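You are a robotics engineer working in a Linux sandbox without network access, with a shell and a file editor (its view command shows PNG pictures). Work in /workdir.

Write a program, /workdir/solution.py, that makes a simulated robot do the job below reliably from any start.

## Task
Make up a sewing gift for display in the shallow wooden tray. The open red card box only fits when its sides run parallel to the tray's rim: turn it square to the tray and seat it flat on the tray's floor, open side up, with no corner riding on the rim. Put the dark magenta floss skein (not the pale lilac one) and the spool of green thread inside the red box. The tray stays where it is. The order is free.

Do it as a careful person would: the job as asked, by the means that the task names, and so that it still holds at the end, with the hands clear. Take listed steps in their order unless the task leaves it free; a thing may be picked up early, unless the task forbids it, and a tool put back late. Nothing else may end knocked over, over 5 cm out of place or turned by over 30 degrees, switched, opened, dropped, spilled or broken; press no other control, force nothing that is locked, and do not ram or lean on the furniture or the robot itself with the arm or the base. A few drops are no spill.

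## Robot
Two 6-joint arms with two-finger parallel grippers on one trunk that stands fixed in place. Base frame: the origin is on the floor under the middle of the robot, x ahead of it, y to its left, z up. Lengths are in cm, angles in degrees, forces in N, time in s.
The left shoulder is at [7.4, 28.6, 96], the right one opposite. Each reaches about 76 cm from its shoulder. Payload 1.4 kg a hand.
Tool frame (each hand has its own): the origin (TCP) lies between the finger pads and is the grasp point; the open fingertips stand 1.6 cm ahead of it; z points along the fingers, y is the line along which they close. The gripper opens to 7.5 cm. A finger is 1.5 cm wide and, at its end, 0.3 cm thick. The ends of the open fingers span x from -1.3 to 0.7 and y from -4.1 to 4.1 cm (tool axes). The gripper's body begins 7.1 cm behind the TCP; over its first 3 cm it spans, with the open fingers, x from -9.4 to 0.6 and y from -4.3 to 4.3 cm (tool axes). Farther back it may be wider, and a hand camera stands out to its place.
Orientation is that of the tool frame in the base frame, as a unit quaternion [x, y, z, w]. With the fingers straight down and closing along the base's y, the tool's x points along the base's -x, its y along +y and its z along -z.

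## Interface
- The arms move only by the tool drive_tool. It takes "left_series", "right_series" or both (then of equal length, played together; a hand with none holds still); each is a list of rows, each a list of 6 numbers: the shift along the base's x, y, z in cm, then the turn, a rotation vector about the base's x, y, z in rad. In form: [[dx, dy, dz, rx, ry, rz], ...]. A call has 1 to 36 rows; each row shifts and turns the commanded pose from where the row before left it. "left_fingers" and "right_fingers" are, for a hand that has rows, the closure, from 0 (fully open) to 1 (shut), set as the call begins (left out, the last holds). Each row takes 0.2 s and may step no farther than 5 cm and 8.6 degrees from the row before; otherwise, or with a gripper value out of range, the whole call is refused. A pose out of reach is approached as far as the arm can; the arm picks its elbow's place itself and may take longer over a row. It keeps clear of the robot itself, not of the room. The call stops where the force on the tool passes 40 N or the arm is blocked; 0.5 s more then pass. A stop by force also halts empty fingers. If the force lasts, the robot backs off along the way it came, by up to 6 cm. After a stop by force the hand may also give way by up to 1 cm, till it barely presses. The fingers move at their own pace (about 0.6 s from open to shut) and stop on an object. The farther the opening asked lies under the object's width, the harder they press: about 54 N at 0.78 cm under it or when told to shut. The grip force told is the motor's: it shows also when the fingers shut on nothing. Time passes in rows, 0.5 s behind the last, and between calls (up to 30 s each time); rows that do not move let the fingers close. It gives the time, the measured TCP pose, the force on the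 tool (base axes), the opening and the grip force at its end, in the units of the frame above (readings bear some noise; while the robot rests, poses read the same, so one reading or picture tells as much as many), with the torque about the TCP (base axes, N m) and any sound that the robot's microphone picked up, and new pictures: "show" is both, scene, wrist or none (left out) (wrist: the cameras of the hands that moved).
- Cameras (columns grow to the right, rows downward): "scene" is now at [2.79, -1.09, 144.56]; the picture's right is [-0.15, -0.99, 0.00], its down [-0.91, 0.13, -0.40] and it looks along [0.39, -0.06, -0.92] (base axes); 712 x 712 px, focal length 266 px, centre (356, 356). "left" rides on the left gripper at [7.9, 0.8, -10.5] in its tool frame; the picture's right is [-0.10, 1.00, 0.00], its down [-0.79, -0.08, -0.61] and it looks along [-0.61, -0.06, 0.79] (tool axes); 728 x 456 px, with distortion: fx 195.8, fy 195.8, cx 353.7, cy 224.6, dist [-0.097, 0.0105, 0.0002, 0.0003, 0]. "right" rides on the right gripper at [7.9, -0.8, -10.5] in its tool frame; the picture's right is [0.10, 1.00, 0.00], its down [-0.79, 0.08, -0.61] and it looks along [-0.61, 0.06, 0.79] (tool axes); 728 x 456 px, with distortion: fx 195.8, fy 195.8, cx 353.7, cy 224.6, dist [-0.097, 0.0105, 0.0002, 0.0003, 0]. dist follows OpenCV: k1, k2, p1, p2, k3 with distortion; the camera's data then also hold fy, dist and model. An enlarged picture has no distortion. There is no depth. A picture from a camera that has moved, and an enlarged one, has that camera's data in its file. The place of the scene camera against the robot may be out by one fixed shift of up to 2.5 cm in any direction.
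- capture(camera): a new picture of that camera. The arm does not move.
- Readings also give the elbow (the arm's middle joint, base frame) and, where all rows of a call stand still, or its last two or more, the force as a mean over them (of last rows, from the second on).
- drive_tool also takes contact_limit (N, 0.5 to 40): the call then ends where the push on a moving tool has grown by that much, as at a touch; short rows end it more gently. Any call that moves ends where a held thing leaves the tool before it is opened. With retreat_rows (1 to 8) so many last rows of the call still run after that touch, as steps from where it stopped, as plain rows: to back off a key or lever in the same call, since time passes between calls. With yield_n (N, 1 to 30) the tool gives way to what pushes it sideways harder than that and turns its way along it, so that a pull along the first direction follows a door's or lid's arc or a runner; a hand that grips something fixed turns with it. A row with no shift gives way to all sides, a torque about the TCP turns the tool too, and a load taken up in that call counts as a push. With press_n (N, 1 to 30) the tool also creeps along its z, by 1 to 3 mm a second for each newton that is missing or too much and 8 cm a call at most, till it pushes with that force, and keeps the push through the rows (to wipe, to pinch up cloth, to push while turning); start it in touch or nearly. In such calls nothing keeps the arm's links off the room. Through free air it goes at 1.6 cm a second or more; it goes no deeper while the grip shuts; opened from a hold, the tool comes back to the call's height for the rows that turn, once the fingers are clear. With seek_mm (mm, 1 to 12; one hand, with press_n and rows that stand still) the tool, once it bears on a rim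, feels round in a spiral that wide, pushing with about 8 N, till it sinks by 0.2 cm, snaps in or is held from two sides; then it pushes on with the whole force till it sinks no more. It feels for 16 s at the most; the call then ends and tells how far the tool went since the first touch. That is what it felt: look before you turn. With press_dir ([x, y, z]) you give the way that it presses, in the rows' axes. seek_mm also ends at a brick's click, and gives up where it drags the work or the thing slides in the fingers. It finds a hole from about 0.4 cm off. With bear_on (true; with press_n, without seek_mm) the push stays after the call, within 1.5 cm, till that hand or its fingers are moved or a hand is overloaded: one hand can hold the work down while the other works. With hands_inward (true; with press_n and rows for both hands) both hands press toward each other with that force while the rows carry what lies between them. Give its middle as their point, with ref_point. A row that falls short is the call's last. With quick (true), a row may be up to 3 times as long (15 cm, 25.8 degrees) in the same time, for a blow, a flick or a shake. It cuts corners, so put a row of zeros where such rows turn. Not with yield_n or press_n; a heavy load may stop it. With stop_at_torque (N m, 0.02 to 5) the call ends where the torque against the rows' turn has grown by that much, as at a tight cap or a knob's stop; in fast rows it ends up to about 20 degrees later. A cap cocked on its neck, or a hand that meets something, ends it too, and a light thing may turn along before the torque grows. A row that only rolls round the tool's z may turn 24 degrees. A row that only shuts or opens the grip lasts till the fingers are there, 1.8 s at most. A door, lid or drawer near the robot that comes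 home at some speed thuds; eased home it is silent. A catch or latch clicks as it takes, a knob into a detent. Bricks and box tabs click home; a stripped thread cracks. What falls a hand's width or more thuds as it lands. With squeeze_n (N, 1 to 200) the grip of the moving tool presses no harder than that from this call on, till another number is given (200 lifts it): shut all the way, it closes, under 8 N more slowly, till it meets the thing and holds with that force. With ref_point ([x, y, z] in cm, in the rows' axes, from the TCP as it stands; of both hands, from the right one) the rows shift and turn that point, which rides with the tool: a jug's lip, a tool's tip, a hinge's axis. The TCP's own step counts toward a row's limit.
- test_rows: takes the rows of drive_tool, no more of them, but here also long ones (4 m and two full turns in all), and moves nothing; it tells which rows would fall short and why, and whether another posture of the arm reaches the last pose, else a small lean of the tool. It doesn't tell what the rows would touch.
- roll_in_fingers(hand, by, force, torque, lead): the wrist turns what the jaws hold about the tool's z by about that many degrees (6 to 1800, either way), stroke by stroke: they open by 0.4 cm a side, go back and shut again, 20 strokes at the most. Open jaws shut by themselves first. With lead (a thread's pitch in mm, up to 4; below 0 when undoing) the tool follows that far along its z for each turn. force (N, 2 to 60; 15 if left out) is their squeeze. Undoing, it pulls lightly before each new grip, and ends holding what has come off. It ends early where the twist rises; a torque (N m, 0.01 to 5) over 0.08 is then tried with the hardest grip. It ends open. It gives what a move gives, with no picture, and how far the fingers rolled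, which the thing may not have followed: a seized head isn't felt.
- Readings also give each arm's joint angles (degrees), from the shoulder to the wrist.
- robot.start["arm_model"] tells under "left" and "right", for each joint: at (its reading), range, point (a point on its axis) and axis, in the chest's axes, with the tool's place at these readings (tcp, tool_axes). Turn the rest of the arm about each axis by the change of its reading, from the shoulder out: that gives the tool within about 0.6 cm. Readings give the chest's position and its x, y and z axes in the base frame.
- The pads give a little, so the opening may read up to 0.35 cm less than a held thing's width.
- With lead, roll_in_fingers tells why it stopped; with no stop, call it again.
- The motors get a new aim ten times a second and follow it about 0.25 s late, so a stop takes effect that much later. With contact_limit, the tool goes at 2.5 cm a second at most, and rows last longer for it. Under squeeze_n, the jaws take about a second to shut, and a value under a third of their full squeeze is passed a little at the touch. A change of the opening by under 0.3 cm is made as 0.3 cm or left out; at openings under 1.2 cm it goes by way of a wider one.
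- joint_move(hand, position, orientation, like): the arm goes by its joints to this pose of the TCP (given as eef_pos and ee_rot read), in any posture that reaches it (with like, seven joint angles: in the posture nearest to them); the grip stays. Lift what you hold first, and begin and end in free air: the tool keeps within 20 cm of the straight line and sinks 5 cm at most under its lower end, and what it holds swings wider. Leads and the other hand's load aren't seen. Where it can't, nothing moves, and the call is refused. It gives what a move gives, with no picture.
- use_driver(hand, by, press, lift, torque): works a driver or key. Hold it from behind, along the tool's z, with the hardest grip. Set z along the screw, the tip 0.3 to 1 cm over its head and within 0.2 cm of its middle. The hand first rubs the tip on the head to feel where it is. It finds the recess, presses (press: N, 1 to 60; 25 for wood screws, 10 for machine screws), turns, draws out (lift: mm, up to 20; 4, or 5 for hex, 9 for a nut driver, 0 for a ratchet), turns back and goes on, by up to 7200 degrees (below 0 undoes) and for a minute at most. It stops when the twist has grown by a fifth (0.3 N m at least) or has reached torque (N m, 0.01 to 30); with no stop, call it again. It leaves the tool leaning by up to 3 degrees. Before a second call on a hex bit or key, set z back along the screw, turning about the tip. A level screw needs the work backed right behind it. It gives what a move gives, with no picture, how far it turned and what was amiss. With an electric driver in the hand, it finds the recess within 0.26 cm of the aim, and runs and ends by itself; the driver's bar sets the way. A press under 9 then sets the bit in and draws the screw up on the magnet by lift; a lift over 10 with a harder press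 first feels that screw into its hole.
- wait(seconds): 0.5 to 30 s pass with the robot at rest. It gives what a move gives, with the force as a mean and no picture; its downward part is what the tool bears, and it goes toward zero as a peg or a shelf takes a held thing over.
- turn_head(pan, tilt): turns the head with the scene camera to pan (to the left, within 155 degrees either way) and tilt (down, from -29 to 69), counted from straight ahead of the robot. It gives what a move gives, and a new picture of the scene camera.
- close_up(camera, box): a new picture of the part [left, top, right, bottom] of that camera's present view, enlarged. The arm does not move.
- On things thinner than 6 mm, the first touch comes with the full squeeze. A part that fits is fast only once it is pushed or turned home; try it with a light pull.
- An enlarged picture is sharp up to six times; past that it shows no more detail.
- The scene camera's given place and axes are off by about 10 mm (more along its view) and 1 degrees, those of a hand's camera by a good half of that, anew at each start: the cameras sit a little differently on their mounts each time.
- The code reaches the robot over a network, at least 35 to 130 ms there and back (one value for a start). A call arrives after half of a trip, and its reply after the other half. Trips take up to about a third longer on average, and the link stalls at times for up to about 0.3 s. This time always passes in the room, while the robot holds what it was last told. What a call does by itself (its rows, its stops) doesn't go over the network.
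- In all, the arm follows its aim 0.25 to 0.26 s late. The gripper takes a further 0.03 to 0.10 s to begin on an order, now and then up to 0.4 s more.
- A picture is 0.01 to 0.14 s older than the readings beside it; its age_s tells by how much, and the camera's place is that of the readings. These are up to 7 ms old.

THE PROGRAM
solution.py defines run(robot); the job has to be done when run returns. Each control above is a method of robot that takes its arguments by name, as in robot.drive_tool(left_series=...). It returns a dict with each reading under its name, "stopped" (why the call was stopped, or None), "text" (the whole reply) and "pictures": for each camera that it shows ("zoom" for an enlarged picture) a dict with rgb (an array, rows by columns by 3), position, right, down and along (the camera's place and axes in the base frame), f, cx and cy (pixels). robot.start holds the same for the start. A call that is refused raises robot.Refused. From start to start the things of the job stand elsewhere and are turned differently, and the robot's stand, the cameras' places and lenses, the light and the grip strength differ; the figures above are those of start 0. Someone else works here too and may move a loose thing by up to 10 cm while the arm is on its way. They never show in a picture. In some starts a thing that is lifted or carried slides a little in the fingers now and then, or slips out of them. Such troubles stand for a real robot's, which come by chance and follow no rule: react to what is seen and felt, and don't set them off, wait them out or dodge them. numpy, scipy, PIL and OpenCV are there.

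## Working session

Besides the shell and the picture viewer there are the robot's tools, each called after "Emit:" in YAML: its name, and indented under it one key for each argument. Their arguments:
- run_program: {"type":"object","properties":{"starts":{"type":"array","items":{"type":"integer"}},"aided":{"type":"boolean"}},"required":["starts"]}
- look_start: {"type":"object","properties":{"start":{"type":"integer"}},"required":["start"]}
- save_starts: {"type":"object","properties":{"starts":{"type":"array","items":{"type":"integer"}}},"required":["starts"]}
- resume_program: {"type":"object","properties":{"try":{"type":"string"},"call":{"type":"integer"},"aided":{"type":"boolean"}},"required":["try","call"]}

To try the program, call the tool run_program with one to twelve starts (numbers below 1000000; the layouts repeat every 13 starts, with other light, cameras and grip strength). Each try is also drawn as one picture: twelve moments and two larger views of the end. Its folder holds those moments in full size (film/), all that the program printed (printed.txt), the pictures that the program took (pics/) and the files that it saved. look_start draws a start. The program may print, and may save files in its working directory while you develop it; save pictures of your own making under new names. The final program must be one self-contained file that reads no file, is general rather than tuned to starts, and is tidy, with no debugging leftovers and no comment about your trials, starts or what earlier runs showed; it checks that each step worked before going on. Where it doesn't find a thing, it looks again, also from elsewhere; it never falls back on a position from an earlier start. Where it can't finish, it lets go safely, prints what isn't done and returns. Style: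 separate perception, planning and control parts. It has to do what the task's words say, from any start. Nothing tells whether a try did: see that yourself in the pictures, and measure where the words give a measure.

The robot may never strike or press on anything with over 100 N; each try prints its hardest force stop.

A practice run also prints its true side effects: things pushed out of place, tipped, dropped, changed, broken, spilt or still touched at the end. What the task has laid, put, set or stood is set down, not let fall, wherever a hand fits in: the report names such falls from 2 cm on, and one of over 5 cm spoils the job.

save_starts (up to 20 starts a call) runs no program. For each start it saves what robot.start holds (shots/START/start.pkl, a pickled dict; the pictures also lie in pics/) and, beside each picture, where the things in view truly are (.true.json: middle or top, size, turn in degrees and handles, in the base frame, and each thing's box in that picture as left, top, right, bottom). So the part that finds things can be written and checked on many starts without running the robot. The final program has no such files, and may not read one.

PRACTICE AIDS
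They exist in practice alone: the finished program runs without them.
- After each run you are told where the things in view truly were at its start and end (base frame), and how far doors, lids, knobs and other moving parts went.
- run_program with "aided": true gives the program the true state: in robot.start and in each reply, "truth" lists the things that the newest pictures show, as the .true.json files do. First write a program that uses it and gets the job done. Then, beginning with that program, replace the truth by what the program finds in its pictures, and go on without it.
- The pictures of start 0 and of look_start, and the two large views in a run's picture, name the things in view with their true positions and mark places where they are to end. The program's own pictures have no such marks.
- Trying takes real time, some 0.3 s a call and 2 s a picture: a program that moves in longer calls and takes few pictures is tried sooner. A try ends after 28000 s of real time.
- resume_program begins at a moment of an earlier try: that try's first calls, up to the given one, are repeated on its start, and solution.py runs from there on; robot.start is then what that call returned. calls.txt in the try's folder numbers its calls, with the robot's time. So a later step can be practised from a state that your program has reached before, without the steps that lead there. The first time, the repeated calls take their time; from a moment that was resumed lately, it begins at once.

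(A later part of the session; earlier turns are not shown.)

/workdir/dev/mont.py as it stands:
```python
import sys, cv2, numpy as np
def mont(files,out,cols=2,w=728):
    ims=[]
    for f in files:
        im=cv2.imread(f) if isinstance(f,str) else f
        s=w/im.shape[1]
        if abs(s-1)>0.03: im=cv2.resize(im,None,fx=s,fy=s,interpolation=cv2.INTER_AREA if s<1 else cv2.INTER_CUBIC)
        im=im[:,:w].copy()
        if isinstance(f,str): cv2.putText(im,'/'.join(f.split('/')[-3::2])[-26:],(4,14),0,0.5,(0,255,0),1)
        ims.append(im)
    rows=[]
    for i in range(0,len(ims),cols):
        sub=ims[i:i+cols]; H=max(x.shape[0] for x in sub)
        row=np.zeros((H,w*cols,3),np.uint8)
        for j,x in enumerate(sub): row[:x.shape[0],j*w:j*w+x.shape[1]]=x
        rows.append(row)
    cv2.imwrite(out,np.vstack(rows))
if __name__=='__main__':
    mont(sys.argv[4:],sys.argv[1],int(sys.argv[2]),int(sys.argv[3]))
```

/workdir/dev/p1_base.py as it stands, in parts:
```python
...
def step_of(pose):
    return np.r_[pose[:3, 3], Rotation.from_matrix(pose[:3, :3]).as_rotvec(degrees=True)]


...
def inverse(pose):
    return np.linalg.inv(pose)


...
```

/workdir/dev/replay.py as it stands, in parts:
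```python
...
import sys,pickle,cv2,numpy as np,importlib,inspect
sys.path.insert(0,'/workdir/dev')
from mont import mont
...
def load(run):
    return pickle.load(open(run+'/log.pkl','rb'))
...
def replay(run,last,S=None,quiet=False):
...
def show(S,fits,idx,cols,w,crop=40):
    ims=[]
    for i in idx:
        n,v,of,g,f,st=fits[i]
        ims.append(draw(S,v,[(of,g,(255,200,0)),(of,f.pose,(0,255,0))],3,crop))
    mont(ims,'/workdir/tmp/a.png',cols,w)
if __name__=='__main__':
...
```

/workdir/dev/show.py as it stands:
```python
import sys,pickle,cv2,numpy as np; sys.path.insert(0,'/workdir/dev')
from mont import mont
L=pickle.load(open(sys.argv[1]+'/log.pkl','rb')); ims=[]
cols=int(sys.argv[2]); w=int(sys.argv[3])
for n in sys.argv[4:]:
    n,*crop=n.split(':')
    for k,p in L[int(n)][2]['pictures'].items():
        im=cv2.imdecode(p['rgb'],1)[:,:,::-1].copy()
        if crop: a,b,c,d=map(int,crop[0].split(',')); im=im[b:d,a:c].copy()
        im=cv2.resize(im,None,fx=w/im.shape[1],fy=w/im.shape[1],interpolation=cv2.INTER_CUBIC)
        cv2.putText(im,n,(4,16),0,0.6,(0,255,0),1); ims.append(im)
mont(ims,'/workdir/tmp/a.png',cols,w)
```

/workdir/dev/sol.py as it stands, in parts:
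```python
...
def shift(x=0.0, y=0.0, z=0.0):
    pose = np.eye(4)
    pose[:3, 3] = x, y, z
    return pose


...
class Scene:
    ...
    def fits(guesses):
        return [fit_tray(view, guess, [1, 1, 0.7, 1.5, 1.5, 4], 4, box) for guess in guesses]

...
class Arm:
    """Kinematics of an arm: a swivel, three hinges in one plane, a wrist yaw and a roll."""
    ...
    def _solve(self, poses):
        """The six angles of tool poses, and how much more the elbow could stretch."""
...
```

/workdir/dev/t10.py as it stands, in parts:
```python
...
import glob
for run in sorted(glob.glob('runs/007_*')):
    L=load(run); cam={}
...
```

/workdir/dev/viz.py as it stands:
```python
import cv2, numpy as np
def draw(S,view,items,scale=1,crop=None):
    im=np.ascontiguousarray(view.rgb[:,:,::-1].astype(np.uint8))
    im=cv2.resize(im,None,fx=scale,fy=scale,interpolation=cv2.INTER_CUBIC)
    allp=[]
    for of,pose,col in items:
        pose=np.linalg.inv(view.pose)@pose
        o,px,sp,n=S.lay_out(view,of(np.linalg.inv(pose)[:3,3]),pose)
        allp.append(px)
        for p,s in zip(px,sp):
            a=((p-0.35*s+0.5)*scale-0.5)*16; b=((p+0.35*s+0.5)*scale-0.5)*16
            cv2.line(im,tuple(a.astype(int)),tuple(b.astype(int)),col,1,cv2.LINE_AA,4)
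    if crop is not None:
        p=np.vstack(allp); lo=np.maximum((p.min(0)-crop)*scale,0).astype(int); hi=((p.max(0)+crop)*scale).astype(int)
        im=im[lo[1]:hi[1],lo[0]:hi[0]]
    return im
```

```bash
cd /workdir; python3 dev/replay.py runs/007_start4 125 2>&1 | tail -12 | cut -c1-200; python3 dev/replay.py runs/007_start5 75 2>&1 | tail -14 | cut -c1-200
```

```text
  fit 79 #122 fit_box<survey<survey_by 103 0.94 [-3.23 -0.22  3.53  1.32 -2.07  0.93]
  fit 80 #123 fit_tray<fits<find_tray 55 0.86 [-0.52  0.18 -0.03 -0.29 -0.05 -0.03]
  fit 81 #123 fit_tray<fits<find_tray 63 0.91 [ 0.14  0.08 -0.15 -0.29  0.02  0.14]
  fit 82 #123 fit_tray<survey<survey_by 70 0.99 [-0.15 -0.09  0.16 -0.28  0.26 -0.13]
  fit 83 #123 fit_box<survey<survey_by 101 0.95 [-0.01  0.    0.01  0.01  0.01 -0.  ]
  fit 84 #123 fit_spool<find_spool<survey 38 0.9 [ 0.57  0.05 -0.02 -0.06 -0.48  0.  ]
scene 76.03 {'tray': array([57.64,  3.33, 76.03,  0.  ,  0.  ,  0.45]), 'box': array([58.23,  3.73, 76.5 ,  0.02,  0.19,  0.5 ]), 'skein': array([  59.12,    4.37,   76.03,   -0.  ,   -0.  , -137.  ])
  fit 85 #124 sight<take_bearings<move_thing 37 0.62 [-0.11  0.28  0.12 -0.01  0.09 -0.01]
  fit 86 #124 sight<take_bearings<move_thing 78 0.69 [ 0.09 -0.19 -0.06  0.01 -0.03  0.05]
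left errors [ 1.44 -1.51  0.46] [ 0.81 -1.32 -3.06]
plan spool 0.0011523393321593188 [ -0.31   0.31   2.55  61.68 148.9  -10.88]
end
scene 76.22 {'tray': array([52.61,  2.24, 76.22,  0.  ,  0.  , 86.81]), 'box': array([52.52,  2.56, 76.73,  0.08,  0.07, 86.81]), 'skein': array([54.53, 34.87, 76.22,  0.  ,  0.  , 12.72]), 'spool': a
  fit 43 #67 sight<take_bearings<move_thing 9 0.16 [-2.03 -2.32  1.18 -3.48  0.76 -5.77]
TROUBLE with the skein: the left hand's camera does not show the box and the tray.
  fit 44 #70 fit_box<survey<survey_by 87 0.78 [-0.52  2.59  2.52 -5.56 -1.71  1.49]
  fit 45 #71 fit_tray<fits<find_tray 75 0.94 [-0.28 -0.06  0.06  0.49  0.31  0.03]
  fit 46 #71 fit_tray<fits<find_tray 75 0.94 [0.04 0.04 0.06 0.48 0.31 0.03]
  fit 47 #71 fit_tray<survey<survey_by 69 0.75 [-0.04 -0.06 -0.08 -0.1   0.07  0.03]
  fit 48 #71 fit_box<survey<survey_by 86 1.0 [-0. -0. -0. -0. -0.  0.]
  fit 49 #71 fit_spool<find_spool<survey 36 0.86 [ 0.53 -0.35 -0.03 -0.33 -0.42 -0.  ]
scene 76.2 {'tray': array([52.63,  2.24, 76.2 ,  0.  ,  0.  , 86.87]), 'box': array([52.52,  2.56, 76.72,  0.05,  0.11, 86.81]), 'skein': array([54.54, 34.88, 76.2 ,  0.  ,  0.  , 12.73]), 'spool': ar
  fit 50 #72 sight<take_bearings<move_thing 9 0.15 [-2.04 -2.33  1.16 -3.46  0.72 -5.82]
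TROUBLE with the skein: the left hand's camera does not show the box and the tray.
  fit 51 #75 fit_box<survey<survey_by 87 0.78 [-0.48  2.26  2.26 -5.32 -1.52  1.51]
end
```

```bash
cd /workdir; cat > dev/t11.py <<'E'
import sys; sys.path.insert(0,'/workdir/dev')
from replay import *
import io,contextlib
ims=[]
for a in sys.argv[3:]:
    run,last,*which=a.split(':')
    with contextlib.redirect_stdout(io.StringIO()): S,R,fits=replay('runs/'+run,int(last))
    for i in (which or ['-1']):
        n,v,of,g,f,st=fits[int(i)]
        print(run,n,st,f.matched,f.share,S.step_of(S.inverse(g)@f.pose))
        ims.append(draw(S,v,[(of,g,(255,200,0)),(of,f.pose,(0,255,0))],3,60))
mont(ims,'tmp/a.png',int(sys.argv[1]),int(sys.argv[2]))
E
grep -n "TROUBLE" -B6 runs/007_start4/printed.txt | head -8 | cut -c1-150;  grep -n "TROUBLE" -B6 runs/007_start9/printed.txt | head -18 | cut -c1-150; grep -n "TROUBLE" -B8 runs/007_start1/printed.txt | head -9 | cut -c1-150
```

```text
120-      #96 capture red g[56.5, 4.0, 78.1] y-180.0 t0 magen[56.4, 4.0, 77.2] y-93.0 t1 threa[40.7, 6.0, 78.1] y-21.0 t0
121-left errors [ 1.8  -1.2   0.38] [ 1.08 -1.55 -2.79]
122-plan spool 0.0010116189533476586 [ -0.31   0.31   2.55  61.68 148.9  -10.88]
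123-      #97 t157 l d[ 10.15 -35.68 -13.01] r[13.7  9.6 -7.2] -> [40.46  7.44 86.55] F[-3.3  2.8 -0.5] w6.00 
124-      #98 capture red g[56.5, 4.0, 78.1] y-180.0 t0 magen[56.4, 4.0, 77.2] y-93.0 t1 threa[40.7, 6.0, 78.1] y-21.0 t0 floss[55.8, 3.6, 77.1] y0.0 
125-      #99 t160 l d[-10.46  35.56  11.45] r[-12.1  -9.4   7.4] -> [29.89 42.78 97.68] F[-0.4 -1.9 -2.3] w7.50 
126:TROUBLE with the spool: the spool does not show where it was.
--
20-      #15 t28 r d[-0.65  1.5  -3.05] r[ 2.7 -0.  -1.3] -> [45.35 -1.21 84.29] F[3.4 2.6 0.5] w7.50 
21-      #16 capture red g[53.5, -33.2, 77.7] y-159.0 t0 magen[65.7, 29.7, 76.7] y69.0 t1 threa[54.7, -14.0, 78.1] y36.0 t0 floss[51.5, 3.3, 77.1] y-1
22-      #17 t30 r d[0. 0. 4.] r[-0. -0.  0.] -> [45.52 -1.09 88.83] F[-5.2 -4.9 -2.7] w7.50 
23-      #18 t33 r d[  1.34 -35.81  -1.15] r[ 0.8 -0.5 -8.2] -> [ 46.32 -36.71  87.4 ] F[-2.6  0.4 -1.9] w3.60 
24-      #19 capture red g[53.2, -26.2, 77.7] y-156.0 t0 magen[65.7, 29.7, 76.7] y69.0 t1 threa[54.7, -14.0, 78.1] y36.0 t0 floss[51.5, 3.3, 77.1] y-1
25-      #20 t39 r d[-16.32  -6.29  10.6 ] r[ -4.5 -18.6 107.2] -> [ 30.19 -43.03  97.78] F[-0.9  3.8 -1.3] w7.50 
26:TROUBLE with the box: the box does not show where it was.
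--
95-      #73 capture red g[52.0, 2.9, 78.1] y-150.0 t0 magen[65.7, 29.7, 76.7] y69.0 t1 threa[54.7, -14.0, 78.1] y36.0 t0
96-left errors [-0.89 -1.21  0.93] [ 0.42 -1.74 -4.44]
97-plan skein 2.062852385510286 [ -2.17   0.22   1.24  -3.5  149.5  -13.08]
98-      #74 t119 l d[ 33.24 -12.13 -11.9 ] r[-5.6  6.1 60.9] -> [63.18 30.85 86.65] F[-8.1 -0.9 -0.2] w3.80 
99-      #75 capture red g[52.0, 2.9, 78.1] y-150.0 t0 magen[65.7, 29.7, 76.7] y69.0 t1 threa[54.7, -14.0, 78.1] y36.0 t0 floss[51.6, 3.1, 77.1] y-150
100-      #76 t123 l d[-33.18  12.15  11.35] r[  6.2  -5.9 -60.4] -> [29.88 42.78 97.01] F[ 1.6 -1.1 -2.2] w7.50 
101:TROUBLE with the skein: the skein is no longer where it was.
--
106-      #80 capture red g[52.0, 2.9, 78.1] y-150.0 t0 magen[65.7, 29.7, 76.7] y69.0 t1 threa[54.7, -14.0, 78.1] y36.0 t0
107-left errors [-1.18 -1.38  1.08] [ 0.23 -1.57 -4.79]
78-left errors [-0.98  2.52  0.88] [-2.17  1.44 -0.21]
79-plan box 0.034152878918525226 [  7.43   0.44   2.85 116.4  116.4  -20.53]
80-      #60 t92 l d[ 17.08 -24.75 -12.84] r[ 5.9 12.  17.9] -> [47.46 18.39 85.2 ] F[-8.3  3.7  0.1] w7.49 
81-      #61 capture red g[44.7, 11.3, 78.1] y69.0 t0 magen[45.4, 36.4, 76.7] y28.0 t1 threa[47.8, -17.9, 78.1] y27.0 t0 floss[44.6, 11.1, 77.1] y-111
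82-      #62 t94 l d[-0.09  0.15 -2.82] r[ 0.7  0.1 -0.9] -> [47.64 18.41 82.86] F[0.1 1.  1.3] w7.49 
83-      #63 capture red g[44.7, 11.3, 78.1] y69.0 t0 magen[45.4, 36.4, 76.7] y28.0 t1 threa[47.8, -17.9, 78.1] y27.0 t0 floss[44.6, 11.1, 77.1] y-111
84-      #64 t96 l d[0.   0.   3.37] r[-0. -0.  0.] -> [47.09 18.58 84.84] F[-0.3 -0.1 -1.1] w7.49 
85-      #65 t98 l d[-17.09  24.42  13.16] r[ -6.1 -13.  -17.1] -> [30.16 42.79 98.56] F[-0.9 -3.9 -2.7] w7.49 
86:TROUBLE with the box: the tray does not show where it was.
```

```bash
cd /workdir; python3 dev/t11.py 3 600 007_start4:98 007_start5:67 007_start1:58:-3:-2 007_start9:73 2>&1 | cut -c1-200; cp tmp/a.png tmp/b.png; python3 dev/show.py runs/007_start9 1 728 75
```

```text
007_start4 98 ['see_loose', 'take', 'put_in_box'] 0 0.0 [ 0. -0.  0.  0. -0. -0.]
007_start5 67 ['sight', 'take_bearings', 'move_thing'] 9 0.15517241379310345 [-2.03 -2.32  1.18 -3.48  0.76 -5.77]
007_start1 58 ['fit_tray', 'survey', 'survey_by'] 65 0.9420289855072463 [ 0.56 -0.41 -0.96 -0.72  2.28 -0.6 ]
007_start1 58 ['fit_box', 'survey', 'survey_by'] 97 0.9797979797979798 [ 0. -0. -0. -0.  0. -0.]
007_start9 73 ['sight', 'take_bearings', 'move_thing'] 100 0.6535947712418301 [ 0.11  0.2   0.   -0.06  0.03 -0.27]
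```

View /workdir/tmp/b.png

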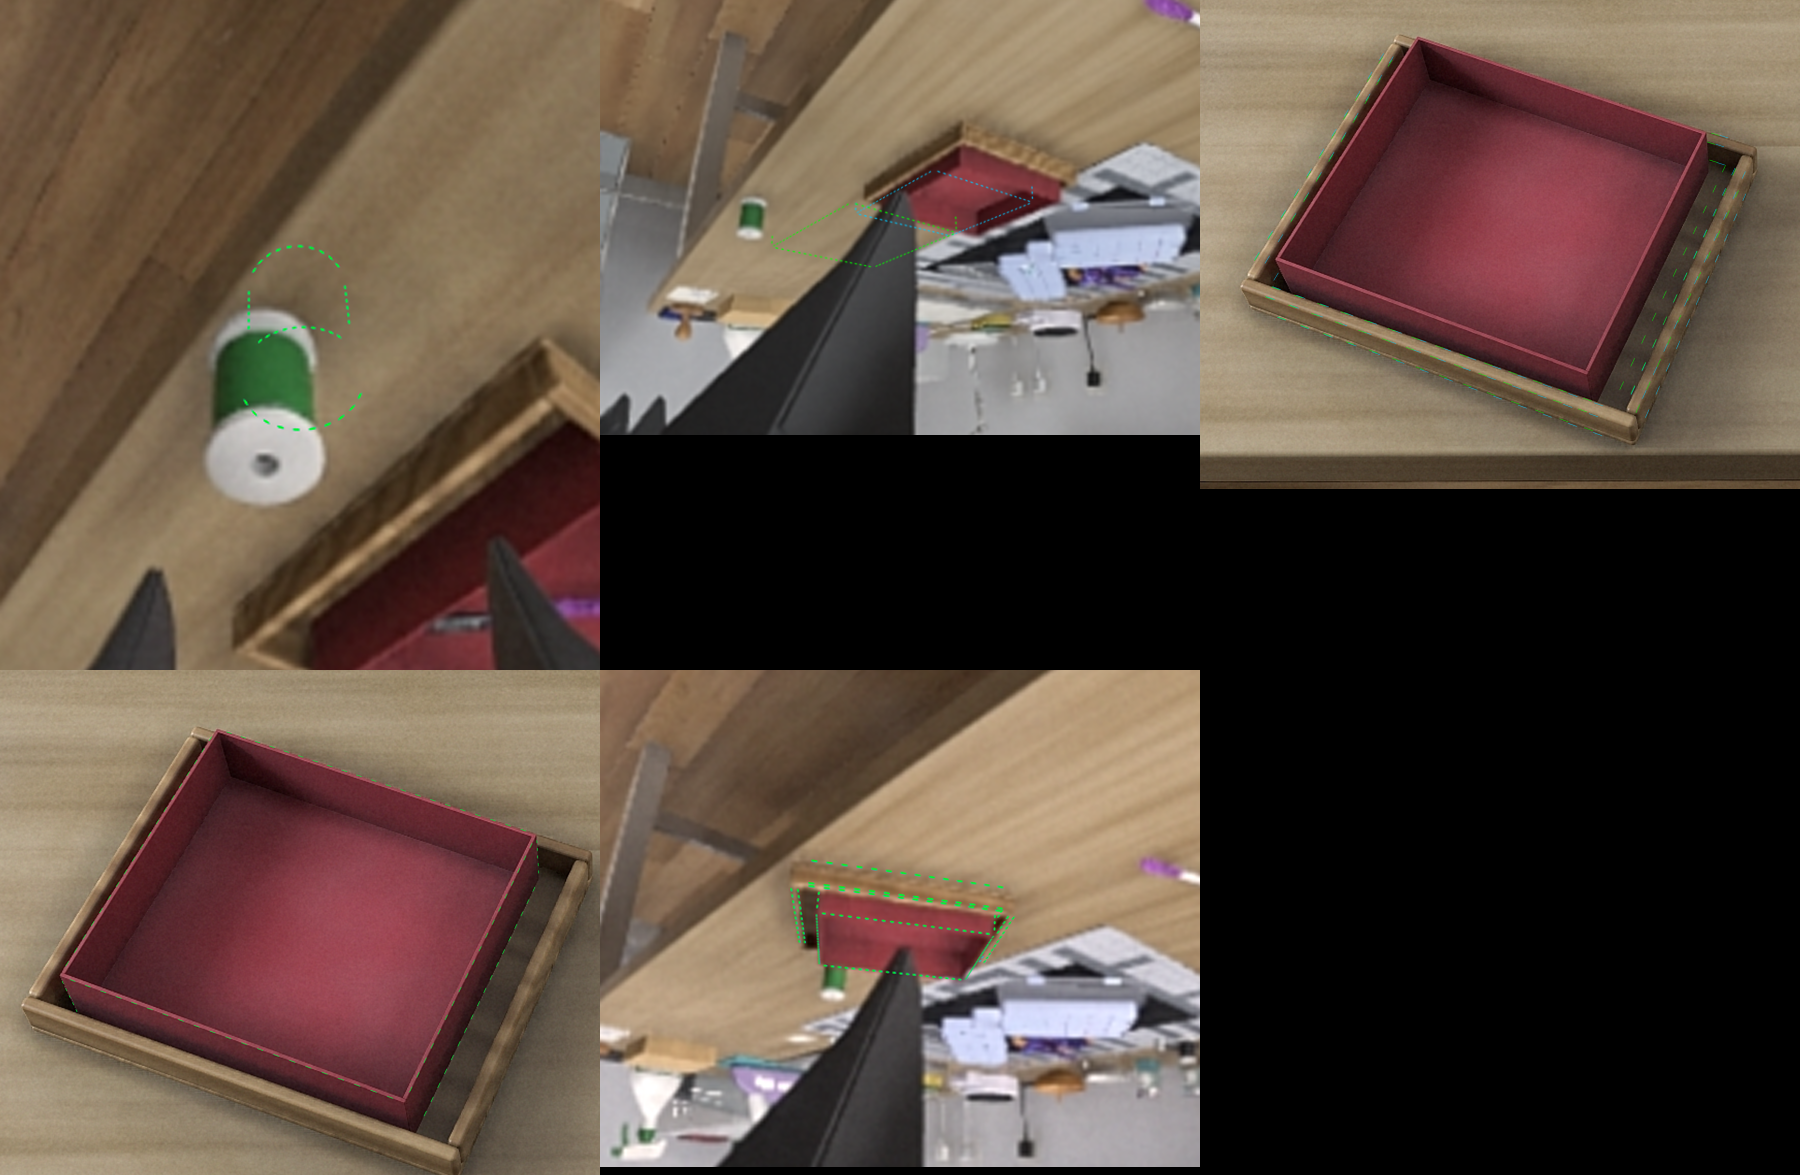

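```bash
cd /workdir; cat > dev/seatlog.py <<'E'
import sys,pickle,re,numpy as np
np.set_printoptions(precision=2,suppress=True,linewidth=200)
for run in sys.argv[1:]:
    L=pickle.load(open('runs/'+run+'/log.pkl','rb')); print('==',run)
    on=False
    for l in open('runs/'+run+'/printed.txt'):
        l=l.strip()
        if l.startswith('in seat'): on=True
        if l.startswith('scene') and on: break
        if not on: continue
        m=re.match(r'#(\d+) capture',l)
        if m:
            T={t['name']:t for t in L[int(m.group(1))][2].get('truth',[]) if 'centre' in t}
            print('   true',*[(t['centre'],t['yaw'],t['tilt']) for k,t in T.items() if k in('red gift box','floss tray')])
        elif l.startswith('in seat'): print(l[:l.find('held')])
        else: print(l[:130])
E
python3 dev/seatlog.py 007_start6 007_start3 | cut -c1-130
```

```text
== 007_start6
in seat [ 0.09  1.28  6.13 -4.79  0.08 -0.11] tray 71 0.89 [ 43.23  11.72  77.67 144.78] 
aim (9.0, 1.0, 2.8) [0.   0.72 3.82 9.   0.   0.  ]
#33 t56 r d[-0.75 -0.92 -2.99] r[11.2 -8.   0.1] -> [35.65 12.52 82.23] F[ 3.6  3.9 -1.1] w0.06
#34 t57 r d[0.36 0.14 0.95] r[ 1.2 -1.1 -0.4] -> [35.9  12.63 83.  ] F[ 2.5  3.6 -0.1] w0.06
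#35 t58 r d[0.11 0.03 0.18] r[ 0.1 -0.2 -0.1] -> [35.92 12.63 83.05] F[ 1.9  2.7 -1.2] w0.06
   true ([43.7, 10.8, 81.9], -34.0, 8) ([43.4, 10.5, 77.1], -35.0, 0)
in seat [-0.67  0.84  3.69  8.76 -0.05  0.14] tray 59 0.84 [ 43.62  11.22  77.63 144.49] 
aim (9.0, 0.8, 0.7) [0.   0.71 1.72 9.   0.   0.  ]
#37 t60 r d[ 0.47 -0.48 -1.98] r[ 0.2 -0.1 -0.1] -> [36.54 12.58 82.65] F[1.  0.6 1.1] w0.06
#38 t62 r d[-0.15 -0.43 -1.58] r[-1.5  1.5 -0. ] -> [36.51 12.07 80.98] F[-1.5 -2.3  0.5] w0.06
#39 t63 r d[-0.12  0.08  0.09] r[-0.   0.2  0.3] -> [36.42 12.15 80.95] F[-1.1 -0.8  0.9] w0.06
   true ([44.2, 10.2, 79.9], -35.0, 9) ([43.4, 10.5, 77.1], -35.0, 0)
in seat [ 0.01  0.75  1.64  9.05 -0.09 -0.09] tray 35 0.57 [ 43.57  11.11  77.61 144.34] 
aim (9.0, 0.0, 0.7) [ 0.   -0.09  1.72  9.    0.    0.  ]
#41 t64 r d[-0.49 -0.69  0.09] r[0.  0.1 0.1] -> [35.92 11.38 80.19] F[ 2.9  4.8 -1. ] w0.06
#42 t65 r d[0.01 0.08 0.85] r[ 1.1 -0.8 -0.2] -> [35.77 11.25 80.84] F[ 2.1  3.9 -1.6] w0.06
#43 t66 r d[0.16 0.21 0.2 ] r[ 0.1 -0.2 -0.2] -> [35.8  11.35 80.97] F[-1.1 -0.2 -2.3] w0.06
   true ([43.6, 9.5, 79.8], -34.0, 9) ([43.2, 10.3, 77.1], -34.0, 0)
in seat [0.4  0.28 1.6  9.27 0.46 0.78] tray 36 0.6 [ 43.44  10.96  77.6  144.91] 
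aim (6, -0.05, 0.6) [ 0.   -0.15  1.28  6.    0.    0.  ]
#45 t68 r d[-0.48  0.11 -0.2 ] r[-2.9  1.5 -0.8] -> [35.63 11.75 81.85] F[-1.7 -2.9  0.2] w0.06
#46 t69 r d[-0.31 -0.29 -1.08] r[-1.2  1.2 -0.3] -> [35.46 11.62 81.04] F[ 0.3 -1.9  1. ] w0.06
#47 t70 r d[-0.14 -0.16 -0.27] r[-0.3  0.2 -0. ] -> [35.42 11.62 80.9 ] F[ 0.3 -0.7  1.5] w0.06
   true ([43.3, 9.5, 79.7], -35.0, 6) ([43.2, 10.2, 77.1], -35.0, 0)
in seat [ 0.42  0.34  1.42  6.76  0.13 -0.04] tray 38 0.67 [ 43.26  10.96  77.58 144.89] 
aim (3, -0.05, 0.5) [ 0.   -0.19  0.84  3.    0.    0.  ]
#49 t72 r d[-0.56 -0.06 -0.4 ] r[-3.2  2.1  0. ] -> [34.86 11.39 80.3 ] F[-3.  -6.5  2.1] w0.06
#50 t73 r d[-0.    0.17  0.2 ] r[-0.2 -0.1  0.2] -> [34.79 11.42 80.34] F[-1.9 -3.1  0.1] w0.06
#51 t74 r d[0.07 0.14 0.16] r[ 0.4 -0.5  0.1] -> [34.82 11.59 80.49] F[ 0.  -0.4  1. ] w0.06
   true ([42.6, 9.4, 79.0], -36.0, 2) ([42.7, 9.6, 77.1], -36.0, 0)
in seat [-0.6  -0.16  0.92  1.74 -0.52 -0.88] tray 31 0.67 [ 42.89  10.64  77.55 144.51] 
#53 t76 r d[ 0.56 -0.37 -0.5 ] r[-1.1  1.4  0.9] -> [34.99 11.31 79.99] F[-3.6 -3.5  0.4] w0.06
#54 t78 r d[ 0.39 -0.09 -0.5 ] r[0.  0.3 0.6] -> [35.45 11.22 79.68] F[-4.  -4.   1.8] w0.06
#55 t79 r d[-0.07  0.   -0.5 ] r[ 0.   0.2 -0.1] -> [35.45 11.24 79.66] F[-3.7 -3.5  4. ] w0.06
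   true ([43.1, 9.3, 78.2], -35.0, 0) ([42.7, 9.6, 77.1], -35.0, 0)
in seat [-0.11  0.1   0.01  0.04 -0.36 -0.07] tray 32 0.55 [ 43.    10.47  77.53 144.37] 
#57 t81 r d[0. 0. 0.] r[0. 0. 0.] -> [35.49 11.24 79.58] F[-2.9 -3.1  2.7] w1.26
#58 t84 r d[0.  0.  9.3] r[-0.  0.  0.] -> [35.43 10.95 87.01] F[-0.5  0.4 -2.2] w1.26
#59 t89 r d[ -5.43 -53.95  10.99] r[  3.4  -5.8 -12.4] -> [ 30.11 -42.74  98.82] F[ 0.7  2.9 -1.6] w7.50
   true ([43.1, 9.3, 78.1], -35.0, 0) ([42.7, 9.6, 77.1], -35.0, 0)
#61 close_up red g[43.1, 9.3, 78.1] y-35.0 t0 magen[55.5, 37.2, 76.7] y-4.0 t1 threa[43.3, -5.5, 78.1] y4.0 t0 floss[42.7, 9.6, 77
#62 close_up red g[43.1, 9.3, 78.1] y-35.0 t0 magen[55.5, 37.2, 76.7] y-4.0 t1 threa[43.3, -5.5, 78.1] y4.0 t0 floss[42.7, 9.6, 77
#63 t92 l d[-5.94 12.09  0.31] r[ 0.5 -0.6  0.5] -> [24.21 54.82 98.44] F[-0.4 -6.2 -2.9] w7.50
#64 t94 r d[ -6.11 -12.26  -0.82] r[-0.4  0.2 -0.1] -> [ 24.03 -54.78  98.28] F[-0.6  3.4 -2.3] w7.50
#65 turn_head red g[43.1, 9.3, 78.1] y-35.0 t0 magen[55.5, 37.2, 76.7] y-4.0 t1 threa[43.3, -5.5, 78.1] y4.0 t0
   true ([43.1, 9.3, 78.1], -35.0, 0)
#67 close_up red g[43.1, 9.3, 78.1] y-35.0 t0 magen[55.5, 37.2, 76.7] y-4.0 t1 threa[43.3, -5.5, 78.1] y4.0 t0
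#68 close_up red g[43.1, 9.3, 78.1] y-35.0 t0 magen[55.5, 37.2, 76.7] y-4.0 t1 threa[43.3, -5.5, 78.1] y4.0 t0
#69 turn_head red g[43.1, 9.3, 78.1] y-35.0 t0 magen[55.5, 37.2, 76.7] y-4.0 t1 threa[43.3, -5.5, 78.1] y4.0 t0
#70 t99 l d[  5.79 -11.82  -0.44] r[0.1 0.8 0. ] -> [30.01 43.27 97.85] F[0.8 4.2 1.8] w7.50
#71 t101 r d[ 5.97 11.78 -0.28] r[-0.3  0.7  0.1] -> [ 29.95 -43.42  97.85] F[ 2.1 -5.   2.1] w7.50
#72 t104 l d[ 13.99 -29.27   4.15] r[ 5.1 13.5 39.7] -> [ 43.63  14.25 102.07] F[-4.8  1.9 -2.6] w7.50
   true ([43.1, 9.3, 78.1], -35.0, 0) ([42.7, 9.6, 77.1], -35.0, 0)
#74 close_up red g[43.1, 9.3, 78.1] y-35.0 t0 magen[55.5, 37.2, 76.7] y-4.0 t1 threa[43.3, -5.5, 78.1] y4.0 t0 floss[42.7, 9.6, 77
#75 t111 l d[-13.63  28.75  -4.07] r[ -4.9 -13.5 -39.4] -> [30.28 42.73 97.78] F[-0.4 -2.3 -0.4] w7.50
#76 t114 r d[14.05 29.42  4.15] r[ -5.3  13.7 -40.4] -> [ 43.94 -13.82 102.08] F[-4.7 -2.9 -2.8] w7.50
   true ([43.1, 9.3, 78.1], -35.0, 0) ([42.7, 9.6, 77.1], -35.0, 0)
#78 close_up red g[43.1, 9.3, 78.1] y-35.0 t0 magen[55.5, 37.2, 76.7] y-4.0 t1 threa[43.3, -5.5, 78.1] y4.0 t0 floss[42.7, 9.6, 77
#79 t118 r d[-13.94 -29.18  -4.08] r[  5.1 -13.9  39.8] -> [ 29.98 -43.12  97.91] F[-1.7  3.3 -2. ] w7.50
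== 007_start3
in seat [ 0.77  1.25  6.27 -2.35 -0.51  0.29] tray 73 0.87 [58.02 -1.65 76.   89.22] 
aim (9.0, 1.0, 2.8) [0.   0.72 3.82 9.   0.   0.  ]
#37 t61 r d[-1.11  0.77 -3.06] r[  0.4 -11.4  -0.2] -> [55.5  -7.64 81.99] F[ 5.   3.2 -0.8] w0.05
#38 t62 r d[ 0.39 -0.06  1.11] r[ 0.  -1.3  0.3] -> [55.66 -7.72 82.49] F[ 1.6  0.6 -2. ] w0.05
#39 t64 r d[0.23 0.02 0.61] r[ 0.6 -0.7  0.1] -> [55.91 -7.67 83.18] F[ 1.3  1.3 -2.2] w0.05
   true ([58.9, -0.5, 81.9], 90.0, 9) ([58.5, -1.0, 77.1], -90.0, 0)
in seat [-0.12  0.72  3.85  9.07 -0.36  0.38] tray 65 0.9 [58.07 -1.72 75.99 88.82] 
aim (9.0, 0.8, 0.7) [0.   0.71 1.72 9.   0.   0.  ]
#41 t66 r d[-0.06 -0.11 -2.18] r[ 0.4  0.1 -0.4] -> [56.33 -7.56 82.81] F[1.7 0.2 0.8] w0.05
#42 t68 r d[-0.48 -0.22 -1.81] r[-0.6  2.1 -0.2] -> [55.85 -7.81 80.91] F[-1.3 -0.5 -0.4] w0.05
   true ([58.9, -0.6, 79.8], 89.0, 9) ([58.5, -1.0, 77.1], -90.0, 0)
in seat [-0.16  0.69  1.72  9.05  0.09  0.02] tray 52 0.8 [58.05 -1.88 75.96 88.7 ] 
aim (9.0, 0.0, 0.7) [ 0.   -0.09  1.72  9.    0.    0.  ]
#44 t69 r d[-0.79 -0.14  0.01] r[-0.1  0.1 -0. ] -> [55.17 -7.91 80.2 ] F[ 3.6  0.6 -0.2] w0.05
#45 t70 r d[-0.11 -0.04  0.72] r[-0.1 -0.7  0.1] -> [55.07 -7.98 80.38] F[ 3.6  2.2 -2.8] w0.05
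#46 t72 r d[-0.01  0.03  0.54] r[-0.  -0.5  0.1] -> [54.93 -8.1  80.76] F[ 4.8  1.4 -1.8] w0.05
   true ([58.1, -1.1, 79.6], 89.0, 9) ([58.5, -1.0, 77.1], -90.0, 0)
in seat [ 0.12  0.08  1.5   8.98 -0.03  0.52] tray 48 0.74 [58.03 -1.68 75.94 88.89] 
aim (6, -0.05, 0.6) [ 0.   -0.15  1.28  6.    0.    0.  ]
#48 t73 r d[-0.16  0.15 -0.06] r[ 0.1  3.  -0.5] -> [54.57 -8.11 81.13] F[-4.6 -2.6 -1.8] w0.05
#49 t74 r d[ 0.2   0.16 -0.43] r[ 0.5  0.7 -0.4] -> [54.9  -7.85 81.46] F[-4.6 -3.   1.2] w0.05
#50 t76 r d[-0.13 -0.1  -0.76] r[-0.   0.7  0.1] -> [54.74 -7.95 80.84] F[-3.7 -3.3  1. ] w0.05
   true ([57.9, -0.8, 79.5], 88.0, 6) ([58.2, -1.1, 77.1], -91.0, 0)
in seat [-0.18  0.03  1.42  5.87  0.1   1.44] tray 54 0.86 [57.82 -1.92 75.92 88.11] 
aim (3, -0.05, 0.5) [ 0.   -0.19  0.84  3.    0.    0.  ]
#52 t78 r d[-0.27 -0.09 -0.42] r[ 0.   2.9 -1.4] -> [54.77 -7.88 80.54] F[-4.4 -1.9  1. ] w0.05
#53 t79 r d[-0.3  -0.16 -0.12] r[-0.2  0.6  0. ] -> [54.73 -7.81 80.55] F[-0.1  0.9  0.3] w0.05
#54 t80 r d[-0.26 -0.23 -0.13] r[-0.5  0.4 -0.1] -> [54.43 -7.98 80.29] F[-0.8 -0.9  0.6] w0.05
   true ([57.6, -0.9, 78.8], 87.0, 3) ([58.0, -1.1, 77.1], -92.0, 0)
in seat [-0.18 -0.09  0.72  2.64  0.08  0.95] tray 53 0.91 [57.64 -2.05 75.9  87.31] 
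#56 t82 r d[-0.   -0.12 -0.5 ] r[ 0.   2.6 -0.9] -> [54.18 -8.23 79.92] F[-5.5 -2.8  1.2] w0.05
#57 t84 r d[ 0.25  0.13 -0.5 ] r[ 0.3 -0.2  0.3] -> [54.44 -8.13 79.71] F[-3.9 -1.8  2.1] w0.05
#58 t85 r d[-0.01  0.03 -0.5 ] r[-0.2 -0.1  0.3] -> [54.6  -7.99 79.66] F[-4.4 -2.3  3.5] w0.05
   true ([57.8, -1.0, 78.2], 86.0, 0) ([57.7, -1.2, 77.1], -93.0, 0)
in seat [-0.02  0.08  0.12  0.29  0.08  0.27] tray 53 0.8 [57.41 -2.09 75.88 86.42] 
#60 t88 r d[0. 0. 0.] r[0. 0. 0.] -> [54.59 -7.96 79.72] F[-1.4  0.6  0.9] w1.25
#61 t91 r d[0.   0.   8.77] r[-0. -0.  0.] -> [54.1  -8.34 85.97] F[-0.4 -0.6 -3. ] w1.25
#62 t94 r d[-24.1  -34.66  12.03] r[ 2.5 -2.  44.6] -> [ 30.12 -42.7   99.17] F[-1.1  2.5 -2. ] w7.49
   true ([57.8, -1.0, 78.1], 86.0, 0)
#64 close_up red g[57.8, -1.0, 78.1] y86.0 t0 magen[57.9, 26.4, 76.7] y-160.0 t1 threa[50.7, -16.5, 78.1] y141.0 t0
#65 close_up red g[57.8, -1.0, 78.1] y86.0 t0 magen[57.9, 26.4, 76.7] y-160.0 t1 threa[50.7, -16.5, 78.1] y141.0 t0
```

```bash
cd /workdir; cat > dev/t12.py <<'E'
import sys; sys.path.insert(0,'/workdir/dev')
from replay import *
import sol as S
from scipy.spatial.transform import Rotation as Rot
def reading(r,side):
    p=S.shift(*r[side+'_eef_pos']); p[:3,:3]=Rot.from_quat(r[side+'_ee_rot']).as_matrix(); return p
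def track(run,side):
    L=load(run); arm=S.Arm(L[0][2]['arm_model'][side],np.array(L[0][2]['chest position']))
    cmd=reading(L[0][2],side); q0=arm._solve(cmd)[0]; out=[]
    for n,(name,a,r) in enumerate(L):
        if name!='drive_tool' or side+'_series' not in a: continue
        path=[]
        for row in a[side+'_series']:
            cmd=cmd.copy(); cmd[:3,3]+=row[:3]; cmd[:3,:3]=Rot.from_rotvec(row[3:]).as_matrix()@cmd[:3,:3]; path.append(arm._solve(cmd)[0])
        R=reading(r,side)
        if r['stopped']: cmd=R
        q=arm._solve(R)[0]
        out.append(dict(n=n,cmd=cmd,R=R,qc=arm._solve(cmd)[0],q=q,dq=q-q0,path=np.array(path),F=r[side+'_contact_force'],T=r[side+'_torque'],j=r[side+'_joint angles'],a=a,stopped=r['stopped'])); q0=q
    return out
if __name__=='__main__':
    print(load(sys.argv[1])[37][2]['text'][:900])
    for o in track(sys.argv[1],sys.argv[2])[:42]:
        print(o['n'],'lag',(o['qc']-o['q']),'dq',o['dq'].round(1),'cl' if 'contact_limit' in o['a'] else '')
E
python3 dev/t12.py runs/007_start3 right
```

```text
clock: 61.2
left_eef_pos: [30.04, 43.18, 97.9]
left_ee_rot: [0.327, 0.898, -0.107, 0.273]
left_contact_force: [0.3, 0.0, 0.0]
left_torque: [0.04, 0.01, 0.03]
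left_gripper_width: 7.49
left_grip_force: 0.0
left_joint angles: [-40.6, -3.8, 0.0, 109.5, 69.0, 56.3, -79.0]
left_elbow: [6.21, 30.19, 122.29]
right_eef_pos: [55.5, -7.64, 81.99]
right_ee_rot: [0.013, 0.935, -0.013, 0.354]
right_contact_force: [5.0, 3.2, -0.8]
right_torque: [0.04, 0.07, -0.02]
right_gripper_width: 0.05
right_grip_force: 49.8
right_joint angles: [28.7, 45.0, 0.0, 85.6, 12.4, 110.3, 23.4]
right_elbow: [24.11, -20.11, 114.7]
right joints allow a turn about the tool's z of: [90.0, -140.0]
chest position: [0.01, 0.0, 95.98]
chest axes: [[1.0, 0.0, 0.0], [0.0, 1.0, 0.0], [0.0, 0.0, 1.0]]
head pan, tilt: [0.1, 55.1]
4 lag [-0.09  0.43 -0.28 -0.25  0.04 -0.09] dq [ 22.9  22.1  -9.  -12.6   0.6  22.6] 
6 lag [-0.28 -0.1  -0.32  0.35  0.46 -0.67] dq [-19.6 -31.1  26.   -1.3  34.2 -57.3] 
13 lag [ 0.38  0.36  0.06  0.13 -0.54  0.26] dq [ 64.3  55.3 -52.5 -23.7 -44.   98.8] 
15 lag [ 0.12  0.1   0.13 -0.04 -0.43  0.23] dq [ 2.8 -0.1  7.  -6.1 -4.1  2.4] 
17 lag [ 0.16 -0.85 -0.56  0.51 -0.34  0.27] dq [-0.  -0.8 -5.4  7.3 -0.1 -0. ] 
18 lag [ 0.01 -0.45 -0.11  0.31  0.24 -0.05] dq [-40.4 -32.4  49.5 -20.9  24.  -43.1] 
20 lag [-0.19  0.99 -0.15 -0.05  0.17 -0.47] dq [-0.3  7.   1.4 -7.4  0.1 -1. ] cl
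21 lag [-0.25  0.78 -0.32 -0.38  0.14 -0.39] dq [-0.1  1.8 -0.   0.  -0.1 -0.5] cl
22 lag [-0.13  0.35 -0.07 -0.68  0.06 -0.13] dq [-0.2  0.2 -0.4 -0.1  0.1 -0.2] cl
24 lag [-0.04  0.79  0.55 -0.96 -0.25  0.  ] dq [ 0.2  4.1  2.4 -7.9 -0.2  0.3] cl
25 lag [-0.    0.62  0.13 -0.31 -0.24 -0.02] dq [ 0.1  0.6  1.1 -0.9 -0.3  0.2] cl
26 lag [ 0.07  0.43 -0.25  0.03 -0.28  0.01] dq [-0.  -0.  -0.   0.3  0.  -0. ] cl
28 lag [ 0.22  0.12 -0.38  0.23 -0.29  0.16] dq [ 0.1  0.  -0.1 -0.  -0.2 -0. ] cl
29 lag [ 0.25 -0.15 -0.31 -0.17 -0.26  0.33] dq [ 0.1 -0.  -0.2  0.6 -0.  -0. ] cl
30 lag [ 0.2  -0.37  0.13 -0.34 -0.23  0.16] dq [ 0.1 -0.  -0.4 -0.2 -0.   0.4] cl
31 lag [ 0.11 -0.37  0.16 -0.34 -0.04 -0.01] dq [ 0.1 -0.  -0.   0.  -0.2  0.2] 
32 lag [-0.07 -0.97 -0.51  0.25  0.12 -0.1 ] dq [ 0.2 -6.1 -3.6 10.4 -0.2  0.1] cl
33 lag [-0.17 -1.13 -0.17 -0.13  0.24 -0.16] dq [-0.1 -0.4 -1.   0.9  0.1 -0. ] cl
35 lag [ 0.31  0.37 -0.07 -0.18 -0.33  0.71] dq [ 39.4  26.7 -48.6  20.8 -23.8  43.4] 
37 lag [ 0.2  -0.69 -0.16 -0.43 -0.59 -0.1 ] dq [  3.1  -6.3  25.5 -28.1  -5.6   0.8] cl
38 lag [ 0.01 -1.36 -0.05 -0.82 -0.25 -0.19] dq [ 0.  -0.4 -0.1  0.1 -0.5 -0.7] cl
39 lag [-0.11 -1.33  0.06 -0.94  0.08 -0.12] dq [-0.1 -0.7 -0.  -0.2 -0.  -0.1] cl
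41 lag [-0.17  0.55  0.03 -0.52  0.35  0.26] dq [-0.1  0.1  2.  -4.3 -0.1  0. ] cl
42 lag [-0.13  0.56 -0.28 -0.11  0.28  0.19] dq [-0.1  2.   0.1  0.1  0.3  0.4] cl
44 lag [ 0.02 -0.71  0.58 -0.3  -0.11 -0.05] dq [ 0.2 -0.1  1.7 -0.8  0.1  0.5] cl
45 lag [ 0.13 -1.51  0.94 -0.38 -0.31 -0.26] dq [ 0.  -0.5  0.5 -0.1 -0.2 -0. ] cl
46 lag [ 0.19 -1.43  0.46 -0.2  -0.25 -0.36] dq [ 0.  -0.9  0.8 -0.3 -0.3 -0.1] cl
48 lag [ 0.05 -0.25 -0.95  0.62  0.19  0.41] dq [-0.   0.1 -2.4  4.8  0.6  0.5] cl
49 lag [-0.09  0.54 -0.79  0.27  0.55  0.41] dq [-0.   0.4 -1.6  1.2  0.1  0.8] cl
50 lag [-0.07  0.66 -0.57 -0.26  0.44  0.38] dq [-0.2  0.7 -0.1  0.2  0.5  0. ] cl
52 lag [-0.12  0.46 -0.19  0.18  0.59  0.42] dq [-0.2  1.8 -3.7  4.4  0.4  1.8] cl
53 lag [-0.12  0.29  0.28  0.42  0.32  0.37] dq [-0.1 -0.  -0.1  0.2  0.4  0.1] cl
54 lag [-0.11  0.12  0.34  0.38  0.06  0.33] dq [-0.  -0.   0.4  0.3 -0.  -0. ] cl
56 lag [-0.2   0.58 -0.05 -0.1   0.38  0.05] dq [-0.4  1.6 -3.3  4.8  0.6  1.4] cl
57 lag [-0.12  0.86  0.19 -0.69  0.28 -0.21] dq [-0.2  0.5 -0.4 -0.4  0.4  0. ] cl
58 lag [-0.13  1.22  0.48 -0.88  0.22  0.01] dq [ 0.1  0.1  0.  -0.7 -0.  -0.5] cl
60 lag [-0.15  1.38  0.28 -0.69  0.17  0.  ] dq [ 0.  -0.2  0.2 -0.2  0.   0. ] 
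61 lag [ 0.   -1.12 -0.5   0.32  0.02  0.12] dq [-0.2 -4.6 -7.5 14.3  0.1 -0.1] 
62 lag [-0.46  0.55 -0.48  0.28  0.75 -0.71] dq [ -68.2  -49.7   35.7   35.2   52.8 -105.4] 
104 lag [ 0.08  0.64 -0.61  0.4  -0.13  0.21] dq [ 55.8  36.6 -18.4 -34.8 -28.9  64.2] 
106 lag [-0.01  0.55 -0.17 -0.63 -0.06  0.25] dq [ 0.8  6.6 -0.3 -5.  -0.9  0.8] cl
108 lag [ 0.08  0.47  0.85 -0.99 -0.28  0.41] dq [ 0.1  4.   2.9 -8.3  0.   0.1] cl
```

```bash
cd /workdir; cat > dev/t13.py <<'E'
import sys,glob; sys.path.insert(0,'/workdir/dev')
from t12 import *
import matplotlib; matplotlib.use('Agg'); import matplotlib.pyplot as plt
fig,ax=plt.subplots(2,3,figsize=(15,8))
for k,run in enumerate(sorted(glob.glob('runs/007_*'))):
  for side in('left','right'):
    T=track(run,side)
    for o in T:
        if o['R'][2,3]<80.5: continue
        for j in range(6):
            ax.flat[j].plot(np.arcsinh(o['dq'][j]*3),(o['qc']-o['q'])[j],'.' if side=='left' else '+',color='C%d'%k,ms=4)
for a in ax.flat: a.grid()
plt.tight_layout(); plt.savefig('tmp/a.png',dpi=90)
E
python3 dev/t13.py
```

```text
Traceback (most recent call last):
  File "/workdir/dev/t13.py", line 3, in <module>
    import matplotlib; matplotlib.use('Agg'); import matplotlib.pyplot as plt
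    ^^^^^^^^^^^^^^^^^
ModuleNotFoundError: No module named 'matplotlib'
```

View /workdir/tmp/a.png

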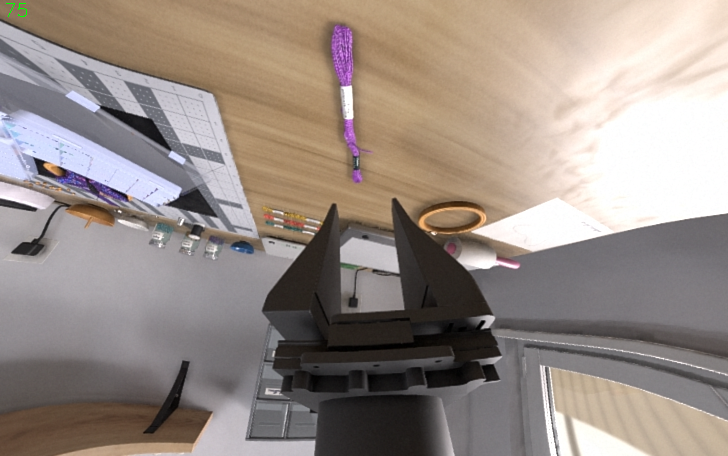

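```bash
cd /workdir; cat > dev/t13.py <<'E'
import sys,glob; sys.path.insert(0,'/workdir/dev')
from t12 import *
A=[]
for k,run in enumerate(sorted(glob.glob('runs/007_*'))):
  for side in('left','right'):
    T=track(run,side)
    for o in T:
        if o['R'][2,3]<80.5 or o['R'][2,3]>90 or o['stopped']: continue
        A.append((k,side,o['dq'],o['qc']-o['q'],'contact_limit' in o['a'],o['q'],o['F']))
dq=np.array([a[2] for a in A]); lag=np.array([a[3] for a in A]); cl=np.array([a[4] for a in A])
print(len(A))
for j in range(6):
    print(j,end=' ')
    for lo,hi in((-99,-10),(-10,-2),(-2,-0.6),(-0.6,-0.2),(-.2,.2),(.2,.6),(.6,2),(2,10),(10,99)):
        m=(dq[:,j]>lo)&(dq[:,j]<=hi)
        print('%5.2f±%.2f(%d)'%(lag[m,j].mean(),lag[m,j].std(),m.sum()) if m.any() else '-',end=' ')
    print()
m=(np.abs(dq[:,1:4])>0.4).all(1)
for j in (1,2,3):
    X=np.column_stack([np.sign(dq[m,1:4]),np.ones(m.sum())]); c=np.linalg.lstsq(X,lag[m,j],rcond=None)[0]; print(j,c,(lag[m,j]-X@c).std())
print(np.corrcoef(lag.T))
E
python3 dev/t13.py
```

```text
321
0 -0.17±0.14(33) -0.25±0.08(5) -0.20±0.07(15) -0.24±0.11(22) -0.03±0.15(173)  0.17±0.20(17)  0.07±0.18(16)  0.14±0.05(5)  0.21±0.14(35) 
1 -0.37±0.55(8) -0.81±0.39(36) -0.96±0.39(42) -0.97±0.54(11)  0.13±0.55(67)  0.49±0.52(30)  0.73±0.26(36)  0.73±0.58(28)  0.67±0.51(63) 
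2 -0.80±0.86(64) -0.83±0.47(51) -0.43±0.46(28) -0.17±0.41(16) -0.16±0.54(43) -0.08±0.52(19)  0.02±0.55(43)  0.00±0.61(40) -0.04±0.53(17) 
3  0.59±1.28(59) -0.31±0.45(46) -0.27±0.48(42) -0.14±0.32(17)  0.01±0.44(38) -0.15±0.37(13)  0.06±0.33(24)  0.92±1.28(41)  0.50±0.83(41) 
4 -0.18±0.28(30) -0.36±0.25(14) -0.27±0.20(13) -0.19±0.27(29)  0.06±0.38(146)  0.20±0.40(32)  0.47±0.19(16)  0.41±0.16(13)  0.55±0.49(28) 
5 -0.14±0.26(31) -0.27±0.14(8) -0.22±0.13(14) -0.13±0.29(22)  0.08±0.23(153)  0.24±0.19(33)  0.22±0.30(18)  0.28±0.04(6)  0.29±0.31(24) 
1 [ 0.78 -0.03  0.03 -0.07] 0.4795110351569099
2 [-0.08  0.3  -0.03 -0.41] 0.6675203584942522
3 [ 0.03 -0.25  0.04  0.33] 1.0660346412932693
[[ 1.    0.03 -0.14  0.06 -0.55  0.53]
 [ 0.03  1.   -0.28 -0.04 -0.15 -0.03]
 [-0.14 -0.28  1.   -0.7  -0.13 -0.15]
 [ 0.06 -0.04 -0.7   1.    0.44  0.24]
 [-0.55 -0.15 -0.13  0.44  1.   -0.19]
 [ 0.53 -0.03 -0.15  0.24 -0.19  1.  ]]
```

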